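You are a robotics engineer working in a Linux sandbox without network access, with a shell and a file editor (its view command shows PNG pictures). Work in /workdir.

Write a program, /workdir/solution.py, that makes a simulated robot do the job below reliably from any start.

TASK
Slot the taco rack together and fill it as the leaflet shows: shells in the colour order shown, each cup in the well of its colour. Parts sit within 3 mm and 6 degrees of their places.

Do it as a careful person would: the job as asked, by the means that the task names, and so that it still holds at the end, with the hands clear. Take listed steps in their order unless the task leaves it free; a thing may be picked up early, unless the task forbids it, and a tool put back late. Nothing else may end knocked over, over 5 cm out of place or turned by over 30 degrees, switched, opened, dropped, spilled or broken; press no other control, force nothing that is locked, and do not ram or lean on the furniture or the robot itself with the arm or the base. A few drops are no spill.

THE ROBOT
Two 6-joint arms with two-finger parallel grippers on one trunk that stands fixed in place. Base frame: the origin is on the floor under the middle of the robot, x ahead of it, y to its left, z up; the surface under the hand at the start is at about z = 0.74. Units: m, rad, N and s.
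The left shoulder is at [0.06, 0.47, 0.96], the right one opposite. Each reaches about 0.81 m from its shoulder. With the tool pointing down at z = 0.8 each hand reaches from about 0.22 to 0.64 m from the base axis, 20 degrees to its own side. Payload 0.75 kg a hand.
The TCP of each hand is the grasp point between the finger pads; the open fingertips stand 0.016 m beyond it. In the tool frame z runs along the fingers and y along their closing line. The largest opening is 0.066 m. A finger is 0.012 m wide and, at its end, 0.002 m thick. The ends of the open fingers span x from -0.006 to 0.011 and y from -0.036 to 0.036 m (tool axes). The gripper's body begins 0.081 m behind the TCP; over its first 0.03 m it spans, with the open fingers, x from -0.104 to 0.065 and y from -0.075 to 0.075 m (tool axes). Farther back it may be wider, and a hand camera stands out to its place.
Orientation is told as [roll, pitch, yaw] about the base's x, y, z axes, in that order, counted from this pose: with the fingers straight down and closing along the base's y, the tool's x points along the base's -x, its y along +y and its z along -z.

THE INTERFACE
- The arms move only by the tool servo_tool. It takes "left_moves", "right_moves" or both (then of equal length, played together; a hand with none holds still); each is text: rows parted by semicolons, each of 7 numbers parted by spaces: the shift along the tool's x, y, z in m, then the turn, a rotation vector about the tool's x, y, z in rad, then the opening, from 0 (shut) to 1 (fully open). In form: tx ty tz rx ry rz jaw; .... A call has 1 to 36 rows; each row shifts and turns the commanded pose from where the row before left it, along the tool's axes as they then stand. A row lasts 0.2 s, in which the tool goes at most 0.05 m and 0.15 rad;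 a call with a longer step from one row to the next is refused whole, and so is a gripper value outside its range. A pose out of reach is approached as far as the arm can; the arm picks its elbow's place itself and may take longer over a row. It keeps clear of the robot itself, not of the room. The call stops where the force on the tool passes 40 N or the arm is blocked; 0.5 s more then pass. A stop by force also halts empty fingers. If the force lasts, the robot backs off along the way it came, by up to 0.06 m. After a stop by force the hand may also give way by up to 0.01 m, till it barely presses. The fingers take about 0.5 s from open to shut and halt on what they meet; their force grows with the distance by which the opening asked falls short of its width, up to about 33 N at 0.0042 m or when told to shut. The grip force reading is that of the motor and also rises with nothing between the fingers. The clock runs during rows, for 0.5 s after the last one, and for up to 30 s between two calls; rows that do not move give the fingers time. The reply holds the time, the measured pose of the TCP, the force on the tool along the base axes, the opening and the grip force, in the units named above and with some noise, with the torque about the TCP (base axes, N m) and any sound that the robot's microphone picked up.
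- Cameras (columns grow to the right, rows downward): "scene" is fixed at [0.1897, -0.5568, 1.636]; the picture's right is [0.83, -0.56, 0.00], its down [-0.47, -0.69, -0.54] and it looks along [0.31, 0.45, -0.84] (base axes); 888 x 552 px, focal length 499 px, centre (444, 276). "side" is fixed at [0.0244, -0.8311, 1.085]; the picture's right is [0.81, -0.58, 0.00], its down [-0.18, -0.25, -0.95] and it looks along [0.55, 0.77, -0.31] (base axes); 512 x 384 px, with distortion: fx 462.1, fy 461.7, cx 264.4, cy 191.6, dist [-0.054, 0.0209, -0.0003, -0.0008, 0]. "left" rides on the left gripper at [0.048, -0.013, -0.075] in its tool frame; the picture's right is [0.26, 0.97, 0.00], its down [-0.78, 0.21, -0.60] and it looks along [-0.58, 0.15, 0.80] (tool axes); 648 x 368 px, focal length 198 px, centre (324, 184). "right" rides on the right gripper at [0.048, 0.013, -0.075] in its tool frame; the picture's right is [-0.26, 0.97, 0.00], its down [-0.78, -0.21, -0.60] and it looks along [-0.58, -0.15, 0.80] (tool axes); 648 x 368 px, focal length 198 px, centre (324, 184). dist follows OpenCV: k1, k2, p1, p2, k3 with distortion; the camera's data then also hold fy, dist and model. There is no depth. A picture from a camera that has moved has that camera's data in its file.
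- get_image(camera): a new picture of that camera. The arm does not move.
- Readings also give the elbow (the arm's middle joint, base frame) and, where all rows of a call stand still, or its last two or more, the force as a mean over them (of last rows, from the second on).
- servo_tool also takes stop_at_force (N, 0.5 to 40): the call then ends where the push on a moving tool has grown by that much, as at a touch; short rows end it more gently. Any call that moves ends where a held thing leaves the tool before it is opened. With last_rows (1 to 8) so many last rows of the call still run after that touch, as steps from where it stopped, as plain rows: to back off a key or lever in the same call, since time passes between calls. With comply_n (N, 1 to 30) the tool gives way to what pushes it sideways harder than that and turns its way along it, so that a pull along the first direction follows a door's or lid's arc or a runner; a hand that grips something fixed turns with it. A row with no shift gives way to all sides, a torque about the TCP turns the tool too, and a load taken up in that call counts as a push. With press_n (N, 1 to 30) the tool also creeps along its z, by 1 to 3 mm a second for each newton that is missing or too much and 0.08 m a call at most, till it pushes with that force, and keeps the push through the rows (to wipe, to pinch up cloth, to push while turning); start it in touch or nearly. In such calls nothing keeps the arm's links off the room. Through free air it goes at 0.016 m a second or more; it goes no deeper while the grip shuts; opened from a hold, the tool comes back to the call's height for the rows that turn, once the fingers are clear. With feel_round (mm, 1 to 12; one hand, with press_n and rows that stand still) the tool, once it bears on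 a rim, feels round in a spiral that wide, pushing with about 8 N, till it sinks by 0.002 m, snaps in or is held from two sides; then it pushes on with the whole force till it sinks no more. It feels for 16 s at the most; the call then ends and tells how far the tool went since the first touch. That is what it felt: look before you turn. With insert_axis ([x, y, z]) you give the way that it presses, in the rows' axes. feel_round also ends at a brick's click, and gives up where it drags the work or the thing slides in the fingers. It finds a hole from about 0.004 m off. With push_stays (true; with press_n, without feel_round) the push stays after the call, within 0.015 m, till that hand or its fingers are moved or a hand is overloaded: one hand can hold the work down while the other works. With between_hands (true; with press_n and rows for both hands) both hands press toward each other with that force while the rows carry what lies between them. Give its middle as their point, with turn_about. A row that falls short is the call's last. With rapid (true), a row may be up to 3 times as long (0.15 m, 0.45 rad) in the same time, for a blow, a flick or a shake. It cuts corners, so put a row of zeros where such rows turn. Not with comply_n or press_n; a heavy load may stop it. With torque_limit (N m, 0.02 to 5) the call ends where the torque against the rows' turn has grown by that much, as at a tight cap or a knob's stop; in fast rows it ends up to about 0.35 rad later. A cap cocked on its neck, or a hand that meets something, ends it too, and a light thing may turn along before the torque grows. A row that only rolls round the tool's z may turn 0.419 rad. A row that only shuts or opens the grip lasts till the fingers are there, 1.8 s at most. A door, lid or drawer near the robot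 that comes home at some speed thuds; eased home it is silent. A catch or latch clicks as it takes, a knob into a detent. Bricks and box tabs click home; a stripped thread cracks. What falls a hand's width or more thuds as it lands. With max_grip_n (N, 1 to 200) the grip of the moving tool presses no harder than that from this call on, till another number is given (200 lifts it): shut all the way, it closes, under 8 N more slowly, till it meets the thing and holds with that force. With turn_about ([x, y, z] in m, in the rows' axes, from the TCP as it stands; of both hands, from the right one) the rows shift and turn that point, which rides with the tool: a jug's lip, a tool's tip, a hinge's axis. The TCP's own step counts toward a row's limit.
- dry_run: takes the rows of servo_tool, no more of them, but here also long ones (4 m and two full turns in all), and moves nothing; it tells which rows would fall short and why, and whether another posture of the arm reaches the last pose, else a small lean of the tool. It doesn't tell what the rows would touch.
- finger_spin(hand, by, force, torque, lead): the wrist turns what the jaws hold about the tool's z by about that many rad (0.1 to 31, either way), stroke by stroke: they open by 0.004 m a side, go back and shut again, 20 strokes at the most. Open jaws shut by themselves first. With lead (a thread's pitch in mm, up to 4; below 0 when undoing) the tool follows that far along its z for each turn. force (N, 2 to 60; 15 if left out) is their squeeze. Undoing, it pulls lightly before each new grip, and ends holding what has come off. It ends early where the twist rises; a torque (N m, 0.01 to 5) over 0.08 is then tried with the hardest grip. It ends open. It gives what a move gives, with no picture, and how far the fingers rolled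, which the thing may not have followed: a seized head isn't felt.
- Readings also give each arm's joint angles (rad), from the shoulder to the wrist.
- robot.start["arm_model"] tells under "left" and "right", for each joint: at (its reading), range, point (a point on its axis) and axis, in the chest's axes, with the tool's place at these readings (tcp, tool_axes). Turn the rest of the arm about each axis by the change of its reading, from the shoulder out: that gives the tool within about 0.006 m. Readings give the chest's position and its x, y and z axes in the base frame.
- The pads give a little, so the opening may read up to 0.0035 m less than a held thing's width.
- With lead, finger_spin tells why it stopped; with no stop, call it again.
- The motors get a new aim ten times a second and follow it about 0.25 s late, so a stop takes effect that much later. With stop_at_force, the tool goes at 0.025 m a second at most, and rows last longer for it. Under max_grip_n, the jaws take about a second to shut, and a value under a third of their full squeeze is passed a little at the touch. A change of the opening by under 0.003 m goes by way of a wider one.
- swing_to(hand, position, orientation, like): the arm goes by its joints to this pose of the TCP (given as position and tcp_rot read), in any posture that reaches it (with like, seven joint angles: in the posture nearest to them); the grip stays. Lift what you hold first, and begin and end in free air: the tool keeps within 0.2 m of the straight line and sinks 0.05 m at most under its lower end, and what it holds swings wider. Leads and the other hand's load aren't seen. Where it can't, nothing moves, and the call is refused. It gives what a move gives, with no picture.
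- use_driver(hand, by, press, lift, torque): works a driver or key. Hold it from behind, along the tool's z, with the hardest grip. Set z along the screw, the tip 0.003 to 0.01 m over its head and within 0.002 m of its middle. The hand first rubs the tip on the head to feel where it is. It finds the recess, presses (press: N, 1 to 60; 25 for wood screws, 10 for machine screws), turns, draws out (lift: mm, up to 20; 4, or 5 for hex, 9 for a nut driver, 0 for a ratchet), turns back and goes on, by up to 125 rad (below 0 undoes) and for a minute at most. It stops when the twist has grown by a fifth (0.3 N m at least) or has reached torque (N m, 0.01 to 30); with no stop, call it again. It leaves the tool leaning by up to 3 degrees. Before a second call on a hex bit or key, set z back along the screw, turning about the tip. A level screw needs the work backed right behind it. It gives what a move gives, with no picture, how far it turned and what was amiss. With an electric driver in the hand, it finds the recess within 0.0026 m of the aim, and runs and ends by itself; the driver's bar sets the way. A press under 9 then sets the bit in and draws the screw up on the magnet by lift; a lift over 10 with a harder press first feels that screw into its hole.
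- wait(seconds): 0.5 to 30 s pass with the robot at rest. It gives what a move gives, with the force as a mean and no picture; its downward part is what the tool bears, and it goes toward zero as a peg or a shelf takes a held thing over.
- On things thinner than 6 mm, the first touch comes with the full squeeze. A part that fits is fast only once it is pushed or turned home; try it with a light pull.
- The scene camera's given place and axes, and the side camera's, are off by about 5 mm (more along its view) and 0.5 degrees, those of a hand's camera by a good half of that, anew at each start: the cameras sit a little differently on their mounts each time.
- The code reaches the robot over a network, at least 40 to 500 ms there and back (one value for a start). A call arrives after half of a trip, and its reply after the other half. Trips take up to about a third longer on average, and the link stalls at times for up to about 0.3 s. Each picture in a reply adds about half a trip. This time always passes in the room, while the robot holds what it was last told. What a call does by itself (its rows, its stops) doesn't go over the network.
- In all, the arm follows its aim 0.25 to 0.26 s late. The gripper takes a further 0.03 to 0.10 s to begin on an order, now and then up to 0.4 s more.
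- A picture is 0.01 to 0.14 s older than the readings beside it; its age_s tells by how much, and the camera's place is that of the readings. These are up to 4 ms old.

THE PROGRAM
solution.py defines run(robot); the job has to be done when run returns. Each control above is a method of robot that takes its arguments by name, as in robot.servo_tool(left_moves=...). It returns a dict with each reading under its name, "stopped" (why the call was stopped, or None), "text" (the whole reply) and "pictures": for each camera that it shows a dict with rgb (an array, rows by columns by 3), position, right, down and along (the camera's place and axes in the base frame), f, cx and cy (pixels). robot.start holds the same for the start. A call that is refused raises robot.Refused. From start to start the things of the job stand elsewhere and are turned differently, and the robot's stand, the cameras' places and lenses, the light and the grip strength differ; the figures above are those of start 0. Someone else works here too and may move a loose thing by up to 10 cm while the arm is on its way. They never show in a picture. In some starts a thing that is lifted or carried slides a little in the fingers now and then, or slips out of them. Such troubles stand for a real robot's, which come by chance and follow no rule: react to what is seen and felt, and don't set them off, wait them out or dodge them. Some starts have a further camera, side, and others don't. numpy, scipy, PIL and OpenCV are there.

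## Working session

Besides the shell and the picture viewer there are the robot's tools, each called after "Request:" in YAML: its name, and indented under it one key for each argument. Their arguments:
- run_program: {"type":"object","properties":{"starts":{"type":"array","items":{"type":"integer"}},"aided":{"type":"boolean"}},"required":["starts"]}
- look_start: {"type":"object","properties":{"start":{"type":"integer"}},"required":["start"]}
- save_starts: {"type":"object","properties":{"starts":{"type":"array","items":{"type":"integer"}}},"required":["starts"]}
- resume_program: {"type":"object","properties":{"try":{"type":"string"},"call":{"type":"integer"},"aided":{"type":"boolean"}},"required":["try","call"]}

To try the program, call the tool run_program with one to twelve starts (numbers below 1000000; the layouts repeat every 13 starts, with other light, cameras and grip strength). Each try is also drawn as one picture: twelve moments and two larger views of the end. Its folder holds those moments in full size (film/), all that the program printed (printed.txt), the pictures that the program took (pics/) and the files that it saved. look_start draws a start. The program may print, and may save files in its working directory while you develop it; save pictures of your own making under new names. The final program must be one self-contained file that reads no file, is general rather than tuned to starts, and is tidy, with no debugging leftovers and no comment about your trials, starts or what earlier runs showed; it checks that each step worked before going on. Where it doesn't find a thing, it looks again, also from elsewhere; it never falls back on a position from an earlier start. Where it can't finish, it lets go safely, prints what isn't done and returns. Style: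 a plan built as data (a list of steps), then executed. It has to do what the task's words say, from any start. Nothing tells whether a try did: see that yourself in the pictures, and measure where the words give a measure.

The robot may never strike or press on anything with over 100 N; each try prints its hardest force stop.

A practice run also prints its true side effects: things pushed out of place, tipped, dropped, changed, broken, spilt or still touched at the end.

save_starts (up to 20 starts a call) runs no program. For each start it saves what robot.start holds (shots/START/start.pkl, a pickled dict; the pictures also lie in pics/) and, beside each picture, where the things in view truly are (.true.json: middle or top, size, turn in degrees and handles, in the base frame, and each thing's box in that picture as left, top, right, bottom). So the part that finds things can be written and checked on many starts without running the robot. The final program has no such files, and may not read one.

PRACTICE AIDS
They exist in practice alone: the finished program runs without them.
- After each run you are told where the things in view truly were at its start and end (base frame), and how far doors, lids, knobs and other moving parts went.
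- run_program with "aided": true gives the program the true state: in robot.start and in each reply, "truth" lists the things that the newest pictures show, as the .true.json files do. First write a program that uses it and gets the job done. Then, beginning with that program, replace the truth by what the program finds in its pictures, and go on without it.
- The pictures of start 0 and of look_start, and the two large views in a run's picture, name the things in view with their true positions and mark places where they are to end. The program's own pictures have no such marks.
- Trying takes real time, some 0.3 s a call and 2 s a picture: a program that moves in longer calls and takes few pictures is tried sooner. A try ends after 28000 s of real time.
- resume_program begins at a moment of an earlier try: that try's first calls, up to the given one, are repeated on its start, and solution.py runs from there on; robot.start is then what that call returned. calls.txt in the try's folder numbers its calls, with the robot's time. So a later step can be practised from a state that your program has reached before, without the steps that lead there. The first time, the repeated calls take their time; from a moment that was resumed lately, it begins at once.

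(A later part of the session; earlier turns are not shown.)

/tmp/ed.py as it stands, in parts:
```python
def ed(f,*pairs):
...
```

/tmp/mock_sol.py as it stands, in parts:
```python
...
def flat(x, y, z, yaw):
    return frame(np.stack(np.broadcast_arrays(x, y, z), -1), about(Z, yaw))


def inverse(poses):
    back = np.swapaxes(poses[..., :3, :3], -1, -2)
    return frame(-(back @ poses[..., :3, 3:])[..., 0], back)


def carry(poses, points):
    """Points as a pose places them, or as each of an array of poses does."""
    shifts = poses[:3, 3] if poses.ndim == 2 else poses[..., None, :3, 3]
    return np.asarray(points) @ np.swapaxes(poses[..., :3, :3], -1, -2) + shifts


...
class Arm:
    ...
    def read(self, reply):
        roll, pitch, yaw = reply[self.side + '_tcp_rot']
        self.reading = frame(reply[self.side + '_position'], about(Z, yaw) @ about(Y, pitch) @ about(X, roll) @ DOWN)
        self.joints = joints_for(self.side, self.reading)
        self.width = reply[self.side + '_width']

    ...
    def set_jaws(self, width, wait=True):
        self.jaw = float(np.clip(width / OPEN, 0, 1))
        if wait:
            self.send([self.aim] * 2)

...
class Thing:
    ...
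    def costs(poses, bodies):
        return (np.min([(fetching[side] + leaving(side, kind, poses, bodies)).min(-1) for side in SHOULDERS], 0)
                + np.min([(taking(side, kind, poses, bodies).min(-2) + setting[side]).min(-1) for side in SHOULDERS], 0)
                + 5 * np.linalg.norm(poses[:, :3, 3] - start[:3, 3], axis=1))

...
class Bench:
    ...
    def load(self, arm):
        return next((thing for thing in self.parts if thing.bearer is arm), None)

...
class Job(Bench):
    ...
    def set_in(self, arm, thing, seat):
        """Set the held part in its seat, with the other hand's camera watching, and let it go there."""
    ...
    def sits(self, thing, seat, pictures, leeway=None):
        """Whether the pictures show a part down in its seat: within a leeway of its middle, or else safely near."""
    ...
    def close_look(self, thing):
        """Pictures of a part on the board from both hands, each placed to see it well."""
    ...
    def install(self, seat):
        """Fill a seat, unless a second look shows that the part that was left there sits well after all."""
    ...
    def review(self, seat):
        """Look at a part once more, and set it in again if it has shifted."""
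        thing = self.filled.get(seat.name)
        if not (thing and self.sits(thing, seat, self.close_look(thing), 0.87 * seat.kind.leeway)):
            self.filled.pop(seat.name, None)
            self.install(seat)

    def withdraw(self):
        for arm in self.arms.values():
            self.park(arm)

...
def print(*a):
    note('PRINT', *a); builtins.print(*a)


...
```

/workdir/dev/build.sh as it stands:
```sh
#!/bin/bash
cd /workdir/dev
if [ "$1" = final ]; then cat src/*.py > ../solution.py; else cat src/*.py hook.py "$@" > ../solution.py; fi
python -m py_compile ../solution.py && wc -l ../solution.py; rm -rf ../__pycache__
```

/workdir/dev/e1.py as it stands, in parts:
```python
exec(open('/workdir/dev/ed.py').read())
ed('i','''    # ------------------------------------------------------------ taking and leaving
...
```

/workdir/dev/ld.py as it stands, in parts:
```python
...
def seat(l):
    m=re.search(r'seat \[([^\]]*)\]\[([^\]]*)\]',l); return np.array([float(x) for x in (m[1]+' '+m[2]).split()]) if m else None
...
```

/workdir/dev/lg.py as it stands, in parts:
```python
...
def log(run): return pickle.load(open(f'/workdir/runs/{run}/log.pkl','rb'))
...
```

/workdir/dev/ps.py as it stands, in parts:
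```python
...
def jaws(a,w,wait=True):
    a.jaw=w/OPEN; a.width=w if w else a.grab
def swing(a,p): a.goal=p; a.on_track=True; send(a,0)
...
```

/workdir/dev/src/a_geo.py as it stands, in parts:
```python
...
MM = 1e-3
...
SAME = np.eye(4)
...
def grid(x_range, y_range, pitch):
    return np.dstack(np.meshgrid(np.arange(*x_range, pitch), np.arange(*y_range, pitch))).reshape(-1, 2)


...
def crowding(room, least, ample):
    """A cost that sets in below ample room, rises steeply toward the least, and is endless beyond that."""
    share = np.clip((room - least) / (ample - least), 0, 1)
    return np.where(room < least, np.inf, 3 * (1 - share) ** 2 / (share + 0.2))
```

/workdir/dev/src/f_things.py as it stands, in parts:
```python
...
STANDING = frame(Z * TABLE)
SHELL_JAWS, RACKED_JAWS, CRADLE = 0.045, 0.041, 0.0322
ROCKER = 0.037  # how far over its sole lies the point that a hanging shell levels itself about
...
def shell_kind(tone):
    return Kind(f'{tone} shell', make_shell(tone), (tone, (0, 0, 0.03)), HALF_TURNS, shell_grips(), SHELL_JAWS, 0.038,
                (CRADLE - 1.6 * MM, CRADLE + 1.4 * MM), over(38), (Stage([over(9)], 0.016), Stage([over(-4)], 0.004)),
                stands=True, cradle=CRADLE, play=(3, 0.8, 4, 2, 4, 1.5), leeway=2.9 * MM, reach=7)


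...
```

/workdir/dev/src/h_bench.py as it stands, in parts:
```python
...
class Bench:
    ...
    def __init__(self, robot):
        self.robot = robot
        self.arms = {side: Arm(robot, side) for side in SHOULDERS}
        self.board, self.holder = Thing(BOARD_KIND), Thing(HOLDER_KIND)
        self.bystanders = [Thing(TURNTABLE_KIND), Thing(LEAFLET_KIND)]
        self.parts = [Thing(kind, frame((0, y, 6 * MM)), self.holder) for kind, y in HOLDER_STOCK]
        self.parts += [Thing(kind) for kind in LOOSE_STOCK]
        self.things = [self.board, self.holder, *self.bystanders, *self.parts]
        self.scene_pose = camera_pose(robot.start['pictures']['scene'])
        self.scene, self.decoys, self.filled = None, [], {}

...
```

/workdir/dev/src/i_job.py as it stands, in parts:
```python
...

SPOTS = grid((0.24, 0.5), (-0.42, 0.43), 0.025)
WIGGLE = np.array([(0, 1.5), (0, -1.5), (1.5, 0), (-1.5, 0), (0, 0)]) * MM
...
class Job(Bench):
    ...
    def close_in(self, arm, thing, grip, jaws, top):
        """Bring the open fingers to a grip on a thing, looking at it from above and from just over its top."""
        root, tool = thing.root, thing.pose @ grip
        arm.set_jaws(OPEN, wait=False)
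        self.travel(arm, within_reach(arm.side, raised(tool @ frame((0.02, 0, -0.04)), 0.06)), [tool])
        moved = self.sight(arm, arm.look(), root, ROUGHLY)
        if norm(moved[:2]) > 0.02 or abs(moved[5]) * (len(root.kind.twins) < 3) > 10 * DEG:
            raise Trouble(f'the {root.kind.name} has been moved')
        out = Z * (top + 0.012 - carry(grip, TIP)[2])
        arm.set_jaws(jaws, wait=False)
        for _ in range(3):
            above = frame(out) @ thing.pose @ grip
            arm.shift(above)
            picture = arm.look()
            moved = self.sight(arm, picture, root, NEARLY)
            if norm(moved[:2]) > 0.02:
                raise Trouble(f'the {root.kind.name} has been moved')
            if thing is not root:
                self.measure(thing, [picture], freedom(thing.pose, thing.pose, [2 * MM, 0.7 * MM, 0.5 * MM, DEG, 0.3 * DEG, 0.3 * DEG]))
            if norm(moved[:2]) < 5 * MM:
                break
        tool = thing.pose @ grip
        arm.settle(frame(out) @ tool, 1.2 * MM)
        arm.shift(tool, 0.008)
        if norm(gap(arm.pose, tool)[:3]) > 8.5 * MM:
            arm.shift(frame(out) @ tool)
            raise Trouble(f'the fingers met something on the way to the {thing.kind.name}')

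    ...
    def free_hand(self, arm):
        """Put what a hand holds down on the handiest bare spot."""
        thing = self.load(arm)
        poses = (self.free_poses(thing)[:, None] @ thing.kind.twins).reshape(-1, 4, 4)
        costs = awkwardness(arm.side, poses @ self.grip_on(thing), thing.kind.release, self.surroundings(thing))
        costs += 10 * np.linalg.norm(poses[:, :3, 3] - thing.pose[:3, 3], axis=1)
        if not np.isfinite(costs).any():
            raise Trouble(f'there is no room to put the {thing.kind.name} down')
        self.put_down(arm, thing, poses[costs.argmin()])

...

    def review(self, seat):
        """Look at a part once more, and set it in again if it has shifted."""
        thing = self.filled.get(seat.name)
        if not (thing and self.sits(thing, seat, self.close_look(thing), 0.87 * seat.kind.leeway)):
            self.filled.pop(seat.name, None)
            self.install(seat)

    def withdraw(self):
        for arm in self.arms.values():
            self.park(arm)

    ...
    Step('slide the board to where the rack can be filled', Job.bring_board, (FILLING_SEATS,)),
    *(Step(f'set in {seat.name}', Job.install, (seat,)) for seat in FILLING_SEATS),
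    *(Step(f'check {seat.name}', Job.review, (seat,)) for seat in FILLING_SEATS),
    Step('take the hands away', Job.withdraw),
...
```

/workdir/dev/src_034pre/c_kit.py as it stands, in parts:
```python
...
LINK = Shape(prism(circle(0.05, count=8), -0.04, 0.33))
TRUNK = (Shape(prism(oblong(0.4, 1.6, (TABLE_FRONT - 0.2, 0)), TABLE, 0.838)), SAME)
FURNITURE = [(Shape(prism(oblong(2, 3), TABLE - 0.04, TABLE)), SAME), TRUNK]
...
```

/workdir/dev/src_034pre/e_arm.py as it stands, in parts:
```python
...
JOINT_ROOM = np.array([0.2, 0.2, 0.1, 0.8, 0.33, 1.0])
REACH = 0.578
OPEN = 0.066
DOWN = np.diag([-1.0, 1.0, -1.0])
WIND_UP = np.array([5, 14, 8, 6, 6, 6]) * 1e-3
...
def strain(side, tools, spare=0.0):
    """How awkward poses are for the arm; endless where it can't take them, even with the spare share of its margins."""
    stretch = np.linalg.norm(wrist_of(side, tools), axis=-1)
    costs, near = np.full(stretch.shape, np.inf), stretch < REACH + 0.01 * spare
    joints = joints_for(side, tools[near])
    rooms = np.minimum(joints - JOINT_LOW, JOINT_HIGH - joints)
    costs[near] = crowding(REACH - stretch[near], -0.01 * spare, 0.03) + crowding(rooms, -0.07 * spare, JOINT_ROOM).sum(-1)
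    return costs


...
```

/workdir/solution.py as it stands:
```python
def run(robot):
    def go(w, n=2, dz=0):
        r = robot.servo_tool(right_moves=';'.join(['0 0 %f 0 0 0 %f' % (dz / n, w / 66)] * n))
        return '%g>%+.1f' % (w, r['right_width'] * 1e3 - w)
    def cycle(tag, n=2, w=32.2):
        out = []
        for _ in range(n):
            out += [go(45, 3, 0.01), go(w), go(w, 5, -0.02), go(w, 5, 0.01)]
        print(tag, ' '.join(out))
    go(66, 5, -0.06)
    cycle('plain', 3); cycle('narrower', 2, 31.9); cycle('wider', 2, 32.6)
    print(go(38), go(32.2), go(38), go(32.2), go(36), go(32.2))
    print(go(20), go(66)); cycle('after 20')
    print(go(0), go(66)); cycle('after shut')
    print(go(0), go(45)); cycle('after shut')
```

```bash
cd /workdir/dev; python - <<'P'
exec(open('/workdir/dev/lg.py').read())
L=log('034_start168')
def tp(t): return flat(*t['centre'], t['yaw']*DEG)
last=None
for c,(n,k,r) in enumerate(L):
    if n!='get_image' or not r.get('truth') or c<100: continue
    T=r['truth']; b=[t for t in T if t['name']=='taco board']
    if not b: continue
    B=flat(*b[0]['centre'][:2],TABLE,b[0]['yaw']*DEG)
    out=[]
    for nm in ('cross foot','notched rail','taco shell'):
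        ts=sorted([(carry(inverse(B),t['centre'])*1e3,t['tilt']) for t in T if t['name']==nm],key=lambda o:(round(o[0][0]/20),o[0][1]))
        out.append(' '.join('%.0f,%.0f(%d)'%(p[0],p[1],t) for p,t in ts if abs(p[1])<60 and abs(p[0])<170 and p[2]<70))
    s=' | '.join(out)
    if c%3==0 or c>280: print(c,np.round(np.array(b[0]['centre'])*1e3),b[0]['yaw'],s)
P
grep -n "gauge\|SITS" ../runs/034_start168/notes.txt | tail -32 | cut -c1-140
```

```text
111 [395.  18. 749.] -17.0 -151,-0(5) |  | 
126 [395.  18. 749.] -17.0 -149,1(0) |  | 
144 [395.  18. 749.] -17.0 -149,1(0) 76,3(4) |  | 
150 [395.  18. 749.] -17.0 -149,1(0) 77,-0(3) |  | 
153 [397.  17. 749.] -17.0 -149,1(0) 77,-0(0) |  | 
171 [397.  17. 749.] -17.0 -149,1(0) 77,-0(0) |  | 
177 [397.  17. 749.] -17.0 -149,1(0) 77,-0(0) |  | 
180 [397.  17. 749.] -17.0 -149,1(0) 77,-0(0) |  | 
183 [397.  17. 749.] -17.0 -149,1(0) 77,-0(0) | -36,-29(0) | 
186 [397.  17. 749.] -17.0 -149,1(0) 77,1(0) | -36,-30(0) | 
189 [397.  17. 749.] -17.0 -149,1(0) 77,-0(0) | -36,-31(0) | 
201 [397.  17. 749.] -17.0 -149,1(0) 77,-0(0) | -36,-31(0) | 
207 [397.  17. 749.] -17.0 -149,1(0) 77,-0(0) | -36,-31(0) | 
210 [397.  17. 749.] -17.0 -149,1(0) 77,-0(0) | -36,-31(0) | 
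231 [397.  17. 749.] -17.0 -149,1(0) 77,-0(0) | -36,-30(1) -35,30(0) | 
234 [397.  17. 749.] -17.0 -149,1(0) 77,-0(0) | -36,-30(1) -35,30(0) | 
243 [397.  17. 749.] -17.0 -149,1(0) 77,-0(0) | -36,-30(1) -35,30(0) | 
261 [397.  17. 749.] -17.0 -149,1(0) 77,-0(0) | -36,-30(1) -35,30(0) | 
273 [397.  17. 749.] -17.0 -149,1(0) 77,-0(0) | -36,-30(1) -35,30(0) | 
279 [403.   7. 749.] -18.0 -148,0(0) 78,0(0) | -35,-30(0) -35,30(0) | 
281 [415. -25. 749.] -25.0 -149,-1(0) 77,1(0) | -36,-30(0) -36,30(0) | 
283 [410. -41. 749.] -30.0 -149,0(0) 77,-1(0) | -35,-31(0) -35,29(0) | 
285 [397. -58. 749.] -38.0 -149,-1(0) 77,1(0) | -36,-31(0) -36,29(0) | 
290 [397. -58. 749.] -38.0 -149,-1(0) 77,1(0) | -36,-31(0) -36,29(0) | 
292 [397. -58. 749.] -38.0 -149,-1(0) 77,1(0) | -36,-31(0) -36,29(0) | 
294 [397. -58. 749.] -38.0 -149,-1(0) 77,1(0) | -36,-31(0) -36,29(0) | 
299 [397. -58. 749.] -38.0 -149,-1(0) 77,1(0) | -36,-31(0) -36,29(0) | 
302 [397. -58. 749.] -38.0 -149,-1(0) 77,1(0) | -36,-31(0) -36,29(0) | 
303 [397. -58. 749.] -38.0 -149,-1(0) 77,1(0) | -36,-31(0) -36,29(0) | 
304 [397. -58. 749.] -38.0 -149,-1(0) 77,1(0) | -36,-31(0) -36,29(0) | 
306 [397. -58. 749.] -38.0 -149,-1(0) 77,1(0) | -36,-31(0) -36,29(0) | 
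307 [397. -58. 749.] -38.0 -149,-1(0) 77,1(0) | -36,-31(0) -36,29(0) | 
309 [397. -58. 749.] -38.0 -149,-1(0) 77,1(0) | -36,-31(0) -36,29(0) | 
310 [397. -58. 749.] -38.0 -149,-1(0) 77,1(0) | -36,-31(0) -36,29(0) | 
312 [397. -58. 749.] -38.0 -149,-1(0) 77,1(0) | -36,-31(0) -37,29(0) | -112,-3(0)
313 [397. -58. 749.] -38.0 -149,-1(0) 77,1(0) | -36,-31(0) -37,29(0) | -112,-3(0)
314 [397. -58. 749.] -38.0 -149,-1(0) 77,1(0) | -36,-31(0) -37,29(0) | -112,-3(0)
315 [397. -58. 749.] -38.0 -149,-1(0) 77,1(0) | -36,-31(0) -37,29(0) | -112,-3(0)
317 [397. -58. 749.] -38.0 -149,-1(0) 77,1(0) | -36,-31(0) -37,29(0) | 
318 [397. -58. 749.] -38.0 -149,-1(0) 77,1(0) | -36,-31(0) -37,29(0) | 
322 [397. -58. 749.] -38.0 -149,-1(0) 77,1(0) | -36,-31(0) -37,29(0) | 
323 [397. -58. 749.] -38.0 -149,-1(0) 77,1(0) | -36,-31(0) -37,29(0) | 
325 [397. -58. 749.] -38.0 -149,-1(0) 77,1(0) | -36,-31(0) -37,29(0) | 
326 [397. -58. 749.] -38.0 -149,-1(0) 77,1(0) | -36,-31(0) -37,29(0) | 
328 [397. -58. 749.] -38.0 -149,-1(0) 77,1(0) | -36,-31(0) -37,29(0) | -111,1(1)
329 [397. -58. 749.] -38.0 -149,-1(0) 77,1(0) | -36,-31(0) -37,29(0) | -111,1(1)
330 [397. -58. 749.] -38.0 -149,-1(0) 77,1(0) | -36,-31(0) -37,29(0) | -111,1(1)
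331 [397. -58. 749.] -38.0 -149,-1(0) 77,1(0) | -36,-31(0) -37,29(0) | -111,1(1)
336 [397. -58. 749.] -38.0 -149,-1(0) 77,1(0) | -36,-31(0) -37,29(0) | -111,1(0)
337 [397. -58. 749.] -38.0 -149,-1(0) 77,1(0) | -36,-31(0) -37,29(0) | -111,1(0)
339 [397. -58. 749.] -38.0 -149,-1(0) 77,1(0) | -36,-31(0) -37,29(0) | -111,1(0)
341 [397. -58. 749.] -38.0 -149,-1(0) 77,1(0) | -36,-31(0) -37,29(0) | -111,1(0)
346 [397. -58. 749.] -38.0 -149,-1(0) 77,1(0) | -36,-31(0) -37,29(0) | -111,1(0)
348 [397. -58. 749.] -38.0 -149,-1(0) 77,1(0) | -36,-31(0) -37,29(0) | -111,1(0)
350 [397. -58. 749.] -38.0 -149,-1(0) 77,1(0) | -36,-31(0) -37,29(0) | -111,1(0)
357 [397. -58. 749.] -38.0 -149,-1(0) 77,1(0) | -36,-31(0) -37,29(0) | -111,1(0)
360 [397. -58. 749.] -38.0 -149,-1(0) 77,1(0) | -36,-31(0) -37,29(0) | -111,1(0)
361 [397. -58. 749.] -38.0 -149,-1(0) 77,1(0) | -36,-31(0) -37,29(0) | -111,1(0)
362 [397. -58. 749.] -38.0 -149,-1(0) 77,1(0) | -36,-31(0) -37,29(0) | -111,1(0)
365 [397. -58. 749.] -38.0 -149,-1(0) 77,1(0) | -36,-31(0) -37,29(0) | -111,1(0)
366 [397. -58. 749.] -38.0 -149,-1(0) 77,1(0) | -36,-31(0) -37,29(0) | -111,1(0)
368 [397. -58. 749.] -38.0 -149,-1(0) 77,1(0) | -36,-31(0) -37,29(0) | -111,1(0)
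369 [397. -58. 749.] -38.0 -149,-1(0) 77,1(0) | -36,-31(0) -37,29(0) | -111,1(0)
371 [397. -58. 749.] -38.0 -149,-1(0) 77,1(0) | -36,-31(0) -37,29(0) | -111,1(0) -10,-2(0)
372 [397. -58. 749.] -38.0 -149,-1(0) 77,1(0) | -36,-31(0) -37,29(0) | -111,1(0) -10,-2(0)
373 [397. -58. 749.] -38.0 -149,-1(0) 77,1(0) | -36,-31(0) -37,29(0) | -111,1(0) -10,-2(0)
374 [397. -58. 749.] -38.0 -149,-1(0) 77,1(0) | -36,-31(0) -37,29(0) | -111,1(0) -10,-2(0)
376 [397. -58. 749.] -38.0 -149,-1(0) 77,1(0) | -36,-31(0) -37,29(0) | -111,1(0)
377 [397. -58. 749.] -38.0 -149,-1(0) 77,1(0) | -36,-31(0) -37,29(0) | -111,1(0)
380 [397. -58. 749.] -38.0 -149,-1(0) 77,1(0) | -36,-31(0) -37,29(0) | -111,1(0)
381 [397. -58. 749.] -38.0 -149,-1(0) 77,1(0) | -36,-31(0) -37,29(0) | -111,1(0)
383 [397. -58. 749.] -38.0 -149,-1(0) 77,1(0) | -36,-31(0) -37,29(0) | -111,1(0)
384 [397. -58. 749.] -38.0 -149,-1(0) 77,1(0) | -36,-31(0) -37,29(0) | -111,1(0)
386 [397. -58. 749.] -38.0 -149,-1(0) 77,1(0) | -36,-31(0) -37,29(0) | -111,1(0) -13,0(0)
387 [397. -58. 749.] -38.0 -149,-1(0) 77,1(0) | -36,-31(0) -37,29(0) | -111,1(0) -13,0(0)
388 [397. -58. 749.] -38.0 -149,-1(0) 77,1(0) | -36,-31(0) -37,29(0) | -111,1(0) -13,0(0)
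389 [397. -58. 749.] -38.0 -149,-1(0) 77,1(0) | -36,-31(0) -37,29(0) | -111,1(0) -13,0(0)
394 [397. -58. 749.] -38.0 -149,-1(0) 77,1(0) | -36,-31(0) -37,29(0) | -111,1(0) -13,0(0)
395 [397. -58. 749.] -38.0 -149,-1(0) 77,1(0) | -36,-31(0) -37,29(0) | -111,1(0) -13,0(0)
397 [397. -58. 749.] -38.0 -149,-1(0) 77,1(0) | -36,-31(0) -37,29(0) | -111,1(0) -13,0(0)
399 [397. -58. 749.] -38.0 -149,-1(0) 77,1(0) | -36,-31(0) -37,29(0) | -111,1(0) -13,0(0)
405 [397. -58. 749.] -38.0 -149,-1(0) 77,1(0) | -36,-31(0) -37,29(0) | -111,1(0) -13,0(0)
409 [397. -58. 749.] -38.0 -149,-1(0) 77,1(0) | -36,-31(0) -37,29(0) | -111,1(0) -13,0(0)
410 [397. -58. 749.] -38.0 -149,-1(0) 77,1(0) | -36,-31(0) -37,29(0) | -111,1(0) -13,0(0)
411 [397. -58. 749.] -38.0 -149,-1(0) 77,1(0) | -36,-31(0) -37,29(0) | -111,1(0) -13,0(0)
415 [397. -58. 749.] -38.0 -149,-1(0) 77,1(0) | -36,-31(0) -37,29(0) | -111,1(0) -13,0(0)
416 [397. -58. 749.] -38.0 -149,-1(0) 77,1(0) | -36,-31(0) -37,29(0) | -111,1(0) -13,0(0)
418 [397. -58. 749.] -38.0 -149,-1(0) 77,1(0) | -36,-31(0) -37,29(0) | -111,1(0) -13,0(0)
419 [397. -58. 749.] -38.0 -149,-1(0) 77,1(0) | -36,-31(0) -37,29(0) | -111,1(0) -13,0(0)
421 [397. -58. 749.] -38.0 -149,-1(0) 77,1(0) | -36,-31(0) -37,29(0) | -111,1(0) -62,-2(1) -13,0(0)
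422 [397. -58. 749.] -38.0 -149,-1(0) 77,1(0) | -36,-31(0) -37,29(0) | -111,1(0) -62,-2(1) -13,0(0)
423 [397. -58. 749.] -38.0 -149,-1(0) 77,1(0) | -36,-31(0) -37,29(0) | -111,1(0) -62,-2(1) -13,0(0)
424 [397. -58. 749.] -38.0 -149,-1(0) 77,1(0) | -36,-31(0) -37,29(0) | -111,1(0) -62,-2(1) -13,0(0)
429 [397. -58. 749.] -38.0 -149,-1(0) 77,1(0) | -36,-31(0) -37,29(0) | -111,1(0) -62,-2(0) -13,0(0)
430 [397. -58. 749.] -38.0 -149,-1(0) 77,1(0) | -36,-31(0) -37,29(0) | -111,1(0) -62,-2(0) -13,0(0)
432 [397. -58. 749.] -38.0 -149,-1(0) 77,1(0) | -36,-31(0) -37,29(0) | -111,1(0) -62,-2(0) -13,0(0)
434 [397. -58. 749.] -38.0 -149,-1(0) 77,1(0) | -36,-31(0) -37,29(0) | -111,1(0) -62,-2(0) -13,0(0)
441 [397. -58. 749.] -38.0 -149,-1(0) 77,1(0) | -36,-31(0) -37,29(0) | -111,1(0) -62,-2(0) -13,0(0)
449 [397. -58. 749.] -38.0 -149,-1(0) 77,1(0) | -36,-31(0) -37,29(0) | -111,1(0) -62,-2(0) -13,0(0)
451 [397. -58. 749.] -38.0 -149,-1(0) 77,1(0) | -36,-31(0) -37,29(0) | -111,1(0) -62,-2(0) -13,0(0)
456 [397. -58. 749.] -38.0 -149,-1(0) 77,1(0) | -36,-31(0) -37,29(0) | -111,1(0) -62,-2(0) -13,0(0)
459 [397. -58. 749.] -38.0 -149,-1(0) 77,1(0) | -36,-31(0) -37,29(0) | -111,1(0) -62,-2(0) -13,0(0)
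460 [397. -58. 749.] -38.0 -149,-1(0) 77,1(0) | -36,-31(0) -37,29(0) | -111,1(0) -62,-2(0) -13,0(0)
461 [397. -58. 749.] -38.0 -149,-1(0) 77,1(0) | -36,-31(0) -37,29(0) | -111,1(0) -62,-2(0) -13,0(0)
466 [397. -58. 749.] -38.0 -149,-1(0) 77,1(0) | -36,-31(0) -37,29(0) | -111,1(0) -62,-2(0) -13,0(0)
467 [397. -58. 749.] -38.0 -149,-1(0) 77,1(0) | -36,-31(0) -37,29(0) | -111,1(0) -62,-2(0) -13,0(0)
473 [397. -58. 749.] -38.0 -149,-1(0) 77,1(0) | -36,-31(0) -37,29(0) | -111,1(0) -62,-2(0) -13,0(0)
474 [397. -58. 749.] -38.0 -149,-1(0) 77,1(0) | -36,-31(0) -37,29(0) | -111,1(0) -62,-2(0) -13,0(0)
476 [397. -58. 749.] -38.0 -149,-1(0) 77,1(0) | -36,-31(0) -37,29(0) | -111,1(0) -62,-2(0) -13,0(0)
477 [397. -58. 749.] -38.0 -149,-1(0) 77,1(0) | -36,-31(0) -37,29(0) | -111,1(0) -62,-2(0) -13,0(0)
479 [397. -58. 749.] -38.0 -149,-1(0) 77,1(0) | -36,-31(0) -37,29(0) | -111,1(0) -62,-2(0) -13,0(0) 38,-1(0)
480 [397. -58. 749.] -38.0 -149,-1(0) 77,1(0) | -36,-31(0) -37,29(0) | -111,1(0) -62,-2(0) -13,0(0) 38,-1(0)
481 [397. -58. 749.] -38.0 -149,-1(0) 77,1(0) | -36,-31(0) -37,29(0) | -111,1(0) -62,-2(0) -13,0(0) 38,-1(0)
482 [397. -58. 749.] -38.0 -149,-1(0) 77,1(0) | -36,-31(0) -37,29(0) | -111,1(0) -62,-2(0) -13,0(0) 38,-1(0)
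487 [397. -58. 749.] -38.0 -150,-1(4) 75,0(4) | -37,-30(0) -37,29(0) | -112,1(0) -64,-1(0) -13,0(0) 36,-1(0)
488 [397. -58. 749.] -38.0 -150,-1(4) 75,0(4) | -37,-30(0) -37,29(0) | -112,1(0) -64,-1(0) -13,0(0) 36,-1(0)
491 [397. -58. 749.] -38.0 -150,-1(4) 75,0(4) | -37,-30(0) -37,29(0) | -112,1(0) -64,-1(0) -13,0(0) 36,-1(0)
493 [397. -58. 749.] -38.0 -150,-1(4) 75,0(4) | -37,-30(0) -37,29(0) | -112,1(0) -64,-1(0) -13,0(0) 36,-1(0)
498 [397. -58. 749.] -38.0 -150,-1(4) 75,0(4) | -37,-30(0) -37,29(0) | -112,1(0) -64,-1(0) -13,0(0) 36,-1(0)
502 [397. -58. 749.] -38.0 -150,-1(4) 75,0(4) | -37,-30(0) -37,29(0) | -112,1(0) -64,-1(0) -13,0(0) 36,-1(0)
503 [397. -58. 749.] -38.0 -150,-1(4) 75,0(4) | -37,-30(0) -37,29(0) | -112,1(0) -64,-1(0) -13,0(0) 36,-1(0)
504 [397. -58. 749.] -38.0 -150,-1(4) 75,0(4) | -37,-30(0) -37,29(0) | -112,1(0) -64,-1(0) -13,0(0) 36,-1(0)
508 [397. -58. 749.] -38.0 -150,-1(4) 75,0(4) | -37,-30(0) -37,29(0) | -112,1(0) -64,-1(0) -13,0(0) 36,-1(0)
509 [397. -58. 749.] -38.0 -150,-1(4) 75,0(4) | -37,-30(0) -37,29(0) | -112,1(0) -64,-1(0) -13,0(0) 36,-1(0)
511 [397. -58. 749.] -38.0 -150,-1(4) 75,0(4) | -37,-30(0) -37,29(0) | -112,1(0) -64,-1(0) -13,0(0) 36,-1(0)
512 [397. -58. 749.] -38.0 -150,-1(4) 75,0(4) | -37,-30(0) -37,29(0) | -112,1(0) -64,-1(0) -13,0(0) 36,-1(0)
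518 [397. -58. 749.] -38.0 -150,-1(4) 75,0(4) | -37,-30(0) -37,29(0) | -112,1(0) -64,-1(0) -13,1(0) 36,-1(0)
519 [397. -58. 749.] -38.0 -150,-1(4) 75,0(4) | -37,-30(0) -37,29(0) | -112,1(0) -64,-1(0) -13,1(0) 36,-1(0)
521 [397. -58. 749.] -38.0 -150,-1(4) 75,0(4) | -37,-30(0) -37,29(0) | -112,1(0) -64,-1(0) -13,1(0) 36,-1(0)
523 [397. -58. 749.] -38.0 -150,-1(4) 75,0(4) | -37,-30(0) -37,29(0) | -112,1(0) -64,-1(0) -13,1(0) 36,-1(0)
529 [397. -58. 749.] -38.0 -150,-1(4) 75,0(4) | -37,-30(0) -37,29(0) | -112,1(0) -64,-1(0) -13,1(0) 36,-1(0)
532 [397. -58. 749.] -38.0 -150,-1(4) 75,0(4) | -37,-30(0) -37,29(0) | -112,1(0) -64,-1(0) -13,1(0) 36,-1(0)
533 [397. -58. 749.] -38.0 -150,-1(4) 75,0(4) | -37,-30(0) -37,29(0) | -112,1(0) -64,-1(0) -13,1(0) 36,-1(0)
534 [397. -58. 749.] -38.0 -150,-1(4) 75,0(4) | -37,-30(0) -37,29(0) | -112,1(0) -64,-1(0) -13,1(0) 36,-1(0)
538 [397. -58. 749.] -38.0 -150,-1(4) 75,0(4) | -37,-30(0) -37,29(0) | -112,1(0) -64,-1(0) -13,1(0) 36,-1(0)
539 [397. -58. 749.] -38.0 -150,-1(4) 75,0(4) | -37,-30(0) -37,29(0) | -112,1(0) -64,-1(0) -13,1(0) 36,-1(0)
542 [397. -58. 749.] -38.0 -150,-1(4) 75,0(4) | -37,-30(0) -37,29(0) | -112,1(0) -64,-1(0) -13,1(0) 36,-1(0)
543 [397. -58. 749.] -38.0 -150,-1(4) 75,0(4) | -37,-30(0) -37,29(0) | -112,1(0) -64,-1(0) -13,1(0) 36,-1(0)
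545 [397. -58. 749.] -38.0 -150,-1(4) 75,0(4) | -37,-30(0) -37,29(0) | -112,1(0) -64,-1(0) -13,0(0) 36,-1(0)
546 [397. -58. 749.] -38.0 -150,-1(4) 75,0(4) | -37,-30(0) -37,29(0) | -112,1(0) -64,-1(0) -13,0(0) 36,-1(0)
552 [397. -58. 749.] -38.0 -150,-1(4) 75,0(4) | -37,-30(0) -37,29(0) | -112,1(0) -64,-1(0) -13,0(0) 36,-1(0)
553 [397. -58. 749.] -38.0 -150,-1(4) 75,0(4) | -37,-30(0) -37,29(0) | -112,1(0) -64,-1(0) -13,0(0) 36,-1(0)
558 [397. -58. 749.] -38.0 -150,-1(4) 75,0(4) | -37,-30(0) -37,29(0) | -112,1(0) -64,-1(0) -13,0(0) 36,-1(0)
560 [397. -58. 749.] -38.0 -150,-1(4) 75,0(4) | -37,-30(0) -37,29(0) | -112,1(0) -64,-1(0) -13,0(0) 36,-1(0)
561 [397. -58. 749.] -38.0 -150,-1(4) 75,0(4) | -37,-30(0) -37,29(0) | -112,1(0) -64,-1(0) -13,0(0) 36,-1(0)
562 [397. -58. 749.] -38.0 -150,-1(4) 75,0(4) | -37,-30(0) -37,29(0) | -112,1(0) -64,-1(0) -13,0(0) 36,-1(0)
566 [397. -58. 749.] -38.0 -150,-1(4) 75,0(4) | -37,-30(0) -37,29(0) | -112,1(0) -64,-1(0) -13,0(0) 36,-1(0)
568 [397. -58. 749.] -38.0 -150,-1(4) 75,0(4) | -37,-30(0) -37,29(0) | -112,1(0) -64,-1(0) -13,0(0) 36,-1(0)
569 [397. -58. 749.] -38.0 -150,-1(4) 75,0(4) | -37,-30(0) -37,29(0) | -112,1(0) -64,-1(0) -13,0(0) 36,-1(0)
570 [397. -58. 749.] -38.0 -150,-1(4) 75,0(4) | -37,-30(0) -37,29(0) | -112,1(0) -64,-1(0) -13,0(0) 36,-1(0)
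574 [397. -58. 749.] -38.0 -150,-1(4) 75,0(4) | -37,-30(0) -37,29(0) | -112,1(0) -64,-1(0) -13,0(0) 36,-1(0)
576 [397. -58. 749.] -38.0 -150,-1(4) 75,0(4) | -37,-30(0) -37,29(0) | -112,1(0) -64,-1(0) -13,0(0) 36,-1(0)
577 [397. -58. 749.] -38.0 -150,-1(4) 75,0(4) | -37,-30(0) -37,29(0) | -112,1(0) -64,-1(0) -13,0(0) 36,-1(0)
578 [397. -58. 749.] -38.0 -150,-1(4) 75,0(4) | -37,-30(0) -37,29(0) | -112,1(0) -64,-1(0) -13,0(0) 36,-1(0)
582 [397. -58. 749.] -38.0 -150,-1(4) 75,0(4) | -37,-30(0) -37,29(0) | -112,1(0) -64,-1(0) -13,0(0) 36,-1(0)
584 [397. -58. 749.] -38.0 -150,-1(4) 75,0(4) | -37,-30(0) -37,29(0) | -112,1(0) -64,-1(0) -13,0(0) 36,-1(0)
585 [397. -58. 749.] -38.0 -150,-1(4) 75,0(4) | -37,-30(0) -37,29(0) | -112,1(0) -64,-1(0) -13,0(0) 36,-1(0)
586 [397. -58. 749.] -38.0 -150,-1(4) 75,0(4) | -37,-30(0) -37,29(0) | -112,1(0) -64,-1(0) -13,0(0) 36,-1(0)
590 [397. -58. 749.] -38.0 -150,-1(4) 75,0(4) | -37,-30(0) -37,29(0) | -112,1(0) -64,-1(0) -13,0(0) 36,-1(0)
592 [397. -58. 749.] -38.0 -150,-1(4) 75,0(4) | -37,-30(0) -37,29(0) | -112,1(0) -64,-1(0) -13,0(0) 36,-1(0)
593 [397. -58. 749.] -38.0 -150,-1(4) 75,0(4) | -37,-30(0) -37,29(0) | -112,1(0) -64,-1(0) -13,0(0) 36,-1(0)
594 [397. -58. 749.] -38.0 -150,-1(4) 75,0(4) | -37,-30(0) -37,29(0) | -112,1(0) -64,-1(0) -13,0(0) 36,-1(0)
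598 [397. -58. 749.] -38.0 -150,-1(4) 75,0(4) | -37,-30(0) -37,29(0) | -112,1(0) -64,-1(0) -13,0(0) 36,-1(0)
601 [397. -58. 749.] -38.0 -150,-1(4) 75,0(4) | -37,-30(0) -37,29(0) | -112,1(0) -64,-1(0) -13,0(0) 36,-1(0)
602 [397. -58. 749.] -38.0 -150,-1(4) 75,0(4) | -37,-30(0) -37,29(0) | -112,1(0) -64,-1(0) -13,0(0) 36,-1(0)
603 [397. -58. 749.] -38.0 -150,-1(4) 75,0(4) | -37,-30(0) -37,29(0) | -112,1(0) -64,-1(0) -13,0(0) 36,-1(0)
608 [397. -58. 749.] -38.0 -150,-1(4) 75,0(4) | -37,-30(0) -37,29(0) | -112,1(0) -64,-1(0) -13,0(0) 36,-1(0)
611 [397. -58. 749.] -38.0 -150,-1(4) 75,0(4) | -37,-30(0) -37,29(0) | -112,1(0) -64,-1(0) -13,0(0) 36,-1(0)
612 [397. -58. 749.] -38.0 -150,-1(4) 75,0(4) | -37,-30(0) -37,29(0) | -112,1(0) -64,-1(0) -13,0(0) 36,-1(0)
613 [397. -58. 749.] -38.0 -150,-1(4) 75,0(4) | -37,-30(0) -37,29(0) | -112,1(0) -64,-1(0) -13,0(0) 36,-1(0)
616 [397. -58. 749.] -38.0 -150,-1(4) 75,0(4) | -37,-30(0) -37,29(0) | -112,1(0) -64,-1(0) -13,0(0) 36,-1(0)
618 [397. -58. 749.] -38.0 -150,-1(4) 75,0(4) | -37,-30(0) -37,29(0) | -112,1(0) -64,-1(0) -13,0(0) 36,-1(0)
623 [397. -58. 749.] -38.0 -150,-1(4) 75,0(4) | -37,-30(0) -37,29(0) | -112,1(0) -64,-1(0) -13,0(0)
626 [397. -58. 749.] -38.0 -150,-1(4) 75,0(4) | -37,-30(0) -37,29(0) | -112,1(0) -64,-1(0) -13,0(0)
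627 [397. -58. 749.] -38.0 -150,-1(4) 75,0(4) | -37,-30(0) -37,29(0) | -112,1(0) -64,-1(0) -13,0(0)
628 [397. -58. 749.] -38.0 -150,-1(4) 75,0(4) | -37,-30(0) -37,29(0) | -112,1(0) -64,-1(0) -13,0(0)
630 [397. -58. 749.] -38.0 -150,-1(4) 75,0(4) | -37,-30(0) -37,29(0) | -112,1(0) -64,-1(0) -13,0(0)
631 [397. -58. 749.] -38.0 -150,-1(4) 75,0(4) | -37,-30(0) -37,29(0) | -112,1(0) -64,-1(0) -13,0(0)
633 [397. -58. 749.] -38.0 -150,-1(4) 75,0(4) | -37,-30(0) -37,29(0) | -112,1(0) -64,-1(0) -13,0(0)
634 [397. -58. 749.] -38.0 -150,-1(4) 75,0(4) | -37,-30(0) -37,29(0) | -112,1(0) -64,-1(0) -13,0(0)
636 [397. -58. 749.] -38.0 -150,-1(4) 75,0(4) | -37,-30(0) -37,29(0) | -112,1(0) -64,-1(0) -13,0(0) 38,-0(0)
637 [397. -58. 749.] -38.0 -150,-1(4) 75,0(4) | -37,-30(0) -37,29(0) | -112,1(0) -64,-1(0) -13,0(0) 38,-0(0)
638 [397. -58. 749.] -38.0 -150,-1(4) 75,0(4) | -37,-30(0) -37,29(0) | -112,1(0) -64,-1(0) -13,0(0) 38,-0(0)
639 [397. -58. 749.] -38.0 -150,-1(4) 75,0(4) | -37,-30(0) -37,29(0) | -112,1(0) -64,-1(0) -13,0(0) 38,-0(0)
644 [397. -58. 749.] -38.0 -150,-1(4) 75,0(4) | -37,-30(0) -37,29(0) | -112,1(0) -64,-1(0) -13,0(0) 38,-0(0)
645 [397. -58. 749.] -38.0 -150,-1(4) 75,0(4) | -37,-30(0) -37,29(0) | -112,1(0) -64,-1(0) -13,0(0) 38,-0(0)
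649 [397. -58. 749.] -38.0 -150,-1(4) 75,0(4) | -37,-30(0) -37,29(0) | -112,1(0) -64,-1(0) -13,0(0) 38,-0(0)
652 [397. -58. 749.] -38.0 -150,-1(4) 75,0(4) | -37,-30(0) -37,29(0) | -112,1(0) -64,-1(0) -13,0(0) 38,-0(0)
653 [397. -58. 749.] -38.0 -150,-1(4) 75,0(4) | -37,-30(0) -37,29(0) | -112,1(0) -64,-1(0) -13,0(0) 38,-0(0)
654 [397. -58. 749.] -38.0 -150,-1(4) 75,0(4) | -37,-30(0) -37,29(0) | -112,1(0) -64,-1(0) -13,0(0) 38,-0(0)
659 [397. -58. 749.] -38.0 -150,-1(4) 75,0(4) | -37,-30(0) -37,29(0) | -112,1(0) -64,-1(0) -13,0(0) 38,-0(0)
661 [397. -58. 749.] -38.0 -150,-1(4) 75,0(4) | -37,-30(0) -37,29(0) | -112,1(0) -64,-1(0) -13,0(0) 38,-0(0)
662 [397. -58. 749.] -38.0 -150,-1(4) 75,0(4) | -37,-30(0) -37,29(0) | -112,1(0) -64,-1(0) -13,0(0) 38,-0(0)
663 [397. -58. 749.] -38.0 -150,-1(4) 75,0(4) | -37,-30(0) -37,29(0) | -112,1(0) -64,-1(0) -13,0(0) 38,-0(0)
666 [397. -58. 749.] -38.0 -150,-1(4) 75,0(4) | -37,-30(0) -37,29(0) | -112,1(0) -64,-1(0) -13,0(0) 38,-0(0)
271:[424 950s] SITS a purple shell in bay 2 True
274:[430 966s]   gauge purple shell 2 doubt 0.56 middle [-0.8  1.1 -0. ] angle 0.19 T[-6  5  0] y1 t0 B T[-5 -7  0] y1 t0
275:[430 966s] SITS a purple shell in bay 2 True
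303:[482 1084s]   gauge purple shell 2 doubt 0.52 middle [-1.   1.3 -0. ] angle 0.26 T[-5  5  1] y1 t0 B T[-5 -5  1] y0 t0
304:[482 1084s] SITS a purple shell in bay 4 True
307:[488 1111s]   gauge purple shell 2 doubt 0.45 middle [-0.8  1.7 -0. ] angle 0.70 T[-6  4 -1] y0 t0 B T[-6 -7  0] y0 t0
308:[488 1111s] SITS a purple shell in bay 4 True
326:[519 1196s]   gauge red cup 2 doubt 0.50 middle [ 0.2  0.4 -0. ] angle 0.13 T[-8 -2  0] y-0 t0 B T[-5 -7  0] y1 t0
327:[519 1196s] SITS the red cup True
347:[553 1266s] SITS the green cup False
353:[562 1299s]   gauge green cup 2 doubt 0.59 middle [-0.2  0.7  0. ] angle 0.77 T[-2  7  0] y-0 t0 B T[-6 -6  0] y0 t0
354:[562 1299s] SITS the green cup True
359:[570 1330s]   gauge yellow shell 2 doubt 0.48 middle [ 1.4  0.5 -0. ] angle 0.61 T[-3  7 -1] y0 t0 B T[-9 -3 -1] y0 t0
360:[570 1330s] SITS a yellow shell in bay 1 True
365:[578 1372s]   gauge yellow shell 2 doubt 0.43 middle [-0.5  2.5 -0. ] angle 1.69 T[-5  7 -1] y1 t0 B T[-6 -5 -1] y0 t0
366:[578 1372s] SITS a yellow shell in bay 3 False
370:[586 1409s]   gauge yellow shell 2 doubt 0.43 middle [0.  2.2 0. ] angle 0.95 T[-5  7  0] y0 t0 B T[-6 -5  0] y-0 t0
371:[586 1409s] SITS a yellow shell in bay 3 True
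376:[594 1447s]   gauge purple shell 2 doubt 0.51 middle [-1.3  2.1 -0. ] angle 0.22 T[-4  7 -1] y1 t0 B T[-7 -4  0] y0 t0
377:[594 1447s] SITS a purple shell in bay 2 True
382:[603 1486s]   gauge purple shell 2 doubt 0.46 middle [-0.8  2.8  0. ] angle 0.23 T[-6  6 -1] y0 t0 B T[-6 -7  0] y0 t0
383:[603 1486s] SITS a purple shell in bay 4 False
387:[613 1529s]   gauge purple shell 2 doubt 0.48 middle [-0.6  3.2 -0. ] angle 0.13 T[-7  6 -1] y0 t0 B T[-6 -7  0] y0 t0
388:[613 1529s] SITS a purple shell in bay 4 False
406:[639 1595s]   gauge purple shell 2 doubt 0.53 middle [-0.5  0.2 -0. ] angle 0.06 T[-5  5  0] y1 t0 B T[-6 -6  1] y1 t0
407:[639 1595s] SITS a purple shell in bay 4 True
410:[645 1610s]   gauge purple shell 2 doubt 0.46 middle [ 0.1 -0.1 -0. ] angle 0.51 T[-6  5  0] y0 t0 B T[-6 -7  0] y1 t0
411:[645 1610s] SITS a purple shell in bay 4 True
416:[654 1646s]   gauge red cup 2 doubt 0.46 middle [-0.4  0.1 -0. ] angle 0.05 T[-9  2  0] y-0 t0 B T[-7 -5  0] y0 t0
417:[654 1646s] SITS the red cup True
422:[663 1684s]   gauge green cup 2 doubt 0.49 middle [-0.2  0.5 -0. ] angle 0.50 T[-2  8  0] y-0 t0 B T[-6 -7 -1] y0 t0
423:[663 1684s] SITS the green cup True
```

```bash
cd /workdir/dev; export OMP_NUM_THREADS=1 OPENBLAS_NUM_THREADS=1; cp -r src src_037pre; grep -n -A6 "^def crowding" src/a_geo.py src/b_shape.py; ls ../runs/034_start168; python - <<'P'
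exec(open('/workdir/dev/ed.py').read())
ed('f', "0.045, 0.041, 0.0322", "0.045, 0.041, 0.0321",
   "(CRADLE - 1.6 * MM, CRADLE + 1.4 * MM)", "(CRADLE - 1.5 * MM, CRADLE + 1.5 * MM)")
ed('c', "TABLE, 0.838)), SAME)", "TABLE, 0.858)), SAME)")
ed('e', """    costs[near] = crowding(REACH - stretch[near], -0.01 * spare, 0.03) + crowding(rooms, -0.07 * spare, JOINT_ROOM).sum(-1)
""", """    off_trunk = np.maximum(tools[near][:, 0, 3] - NEAREST, tools[near][:, 2, 3] - LEDGE)
    costs[near] = (crowding(REACH - stretch[near], -0.01 * spare, 0.03) + crowding(off_trunk, -0.01 * spare, 0.02)
                   + crowding(rooms, -0.07 * spare, JOINT_ROOM).sum(-1))
""", "REACH = 0.578\n", "REACH = 0.578\nNEAREST, LEDGE = 0.222, 0.865  # the least x of the TCP while it is below the trunk's ledge\n")
ed('i', "SPOTS = grid((0.24, 0.5)", "SPOTS = grid((0.255, 0.5)",
"""        arm.set_jaws(jaws, wait=False)
        for _ in range(3):
            above""", """        if thing.kind.cradle:
            arm.set_jaws(0)  # the jaws only keep to a tenth of a millimetre once they have been shut empty
        arm.set_jaws(jaws, wait=False)
        for _ in range(3):
            above""",
"""            thing = self.load(arm)
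            watchers = self.set_in(arm, thing, seat)
""", """            thing = self.load(arm)
            self.reviewed.clear()
            watchers = self.set_in(arm, thing, seat)
""",
("    def review(self, seat):", "    def withdraw(self):"), '''    def review(self, seat):
        """Look at a part again if the rack has been touched since, and set it in anew if it has shifted."""
        thing = self.filled.get(seat.name)
        if seat not in self.reviewed and not (thing and self.sits(thing, seat, self.close_look(thing), 0.87 * seat.kind.leeway)):
            self.filled.pop(seat.name, None)
            self.install(seat)
        self.reviewed.add(seat)

''',
"(seat,)) for seat in FILLING_SEATS),\n    Step('take", "(seat,)) for seat in FILLING_SEATS * 2),\n    Step('take")
ed('h', "self.scene, self.decoys, self.filled = None, [], {}", "self.scene, self.decoys, self.filled, self.reviewed = None, [], {}, set()")
ed('ps.py', "a.width=w if w else a.grab", "a.width=w if w else getattr(a,'grab',0)")
P
./build.sh final; (python ps.py 0 0 1 2 3 4 5 6 > /tmp/a.txt 2>&1 &  python ps.py 0 7 8 9 10 11 12 > /tmp/b.txt 2>&1; wait); cut -c1-300 /tmp/a.txt /tmp/b.txt
```

```text
src/a_geo.py:143:def crowding(room, least, ample):
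src/a_geo.py-144-    """A cost that sets in below ample room, rises steeply toward the least, and is endless beyond that."""
src/a_geo.py-145-    share = np.clip((room - least) / (ample - least), 0, 1)
src/a_geo.py-146-    return np.where(room < least, np.inf, 3 * (1 - share) ** 2 / (share + 0.2))
calls.txt
checks.pkl
film
film.png
log.pkl
notes.txt
pics
printed.txt
solution.py
views.pkl
2233 ../solution.py
0 0 OK trouble 0 lift 5 tug 2 haul 2 worst 4 maxleave 2.0 8s
1 1 OK trouble 0 lift 6 tug 0 haul 2 worst 3 maxleave 0.0 8s
2 2 OK trouble 0 lift 5 tug 0 haul 2 worst 5 maxleave 3.0 8s
3 3 OK trouble 0 lift 6 tug 2 haul 2 worst 9 maxleave 5.0 7s
4 4 OK trouble 0 lift 6 tug 0 haul 2 worst 2 maxleave 1.0 8s
5 5 OK trouble 0 lift 5 tug 3 haul 2 worst 2 maxleave 2.0 7s
6 6 OK trouble 0 lift 5 tug 3 haul 2 worst 5 maxleave 1.0 8s
peak MB 162
7 7 OK trouble 0 lift 5 tug 0 haul 2 worst 2 maxleave 1.0 7s
8 8 OK trouble 0 lift 5 tug 1 haul 2 worst 5 maxleave 6.0 7s
9 9 OK trouble 0 lift 4 tug 0 haul 3 worst 3 maxleave 1.0 10s
10 10 OK trouble 0 lift 5 tug 0 haul 2 worst 6 maxleave 0.0 7s
11 11 OK trouble 0 lift 7 tug 0 haul 3 worst 5 maxleave 2.0 13s
12 12 OK trouble 0 lift 4 tug 0 haul 3 worst 4 maxleave 4.0 7s
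peak MB 186
```

```bash
cd /workdir/dev; diff -r src_037pre src | head -70; wc -l ../solution.py
```

```text
diff -r src_037pre/c_kit.py src/c_kit.py
84c84
< TRUNK = (Shape(prism(oblong(0.4, 1.6, (TABLE_FRONT - 0.2, 0)), TABLE, 0.838)), SAME)
---
> TRUNK = (Shape(prism(oblong(0.4, 1.6, (TABLE_FRONT - 0.2, 0)), TABLE, 0.858)), SAME)
diff -r src_037pre/e_arm.py src/e_arm.py
10a11
> NEAREST, LEDGE = 0.222, 0.865  # the least x of the TCP while it is below the trunk's ledge
54c55,57
<     costs[near] = crowding(REACH - stretch[near], -0.01 * spare, 0.03) + crowding(rooms, -0.07 * spare, JOINT_ROOM).sum(-1)
---
>     off_trunk = np.maximum(tools[near][:, 0, 3] - NEAREST, tools[near][:, 2, 3] - LEDGE)
>     costs[near] = (crowding(REACH - stretch[near], -0.01 * spare, 0.03) + crowding(off_trunk, -0.01 * spare, 0.02)
>                    + crowding(rooms, -0.07 * spare, JOINT_ROOM).sum(-1))
diff -r src_037pre/f_things.py src/f_things.py
7c7
< SHELL_JAWS, RACKED_JAWS, CRADLE = 0.045, 0.041, 0.0322
---
> SHELL_JAWS, RACKED_JAWS, CRADLE = 0.045, 0.041, 0.0321
151c151
<                 (CRADLE - 1.6 * MM, CRADLE + 1.4 * MM), over(38), (Stage([over(9)], 0.016), Stage([over(-4)], 0.004)),
---
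>                 (CRADLE - 1.5 * MM, CRADLE + 1.5 * MM), over(38), (Stage([over(9)], 0.016), Stage([over(-4)], 0.004)),
diff -r src_037pre/h_bench.py src/h_bench.py
27c27
<         self.scene, self.decoys, self.filled = None, [], {}
---
>         self.scene, self.decoys, self.filled, self.reviewed = None, [], {}, set()
diff -r src_037pre/i_job.py src/i_job.py
5c5
< SPOTS = grid((0.24, 0.5), (-0.42, 0.43), 0.025)
---
> SPOTS = grid((0.255, 0.5), (-0.42, 0.43), 0.025)
40a41,42
>         if thing.kind.cradle:
>             arm.set_jaws(0)  # the jaws only keep to a tenth of a millimetre once they have been shut empty
348a351
>             self.reviewed.clear()
355c358
<         """Look at a part once more, and set it in again if it has shifted."""
---
>         """Look at a part again if the rack has been touched since, and set it in anew if it has shifted."""
357c360
<         if not (thing and self.sits(thing, seat, self.close_look(thing), 0.87 * seat.kind.leeway)):
---
>         if seat not in self.reviewed and not (thing and self.sits(thing, seat, self.close_look(thing), 0.87 * seat.kind.leeway)):
359a363
>         self.reviewed.add(seat)
390c394
<     *(Step(f'check {seat.name}', Job.review, (seat,)) for seat in FILLING_SEATS),
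---
>     *(Step(f'check {seat.name}', Job.review, (seat,)) for seat in FILLING_SEATS * 2),
2233 ../solution.py
```

```bash
cd /workdir/dev; ./build.sh; cp -r src src_037
```

```text
2422 ../solution.py
```

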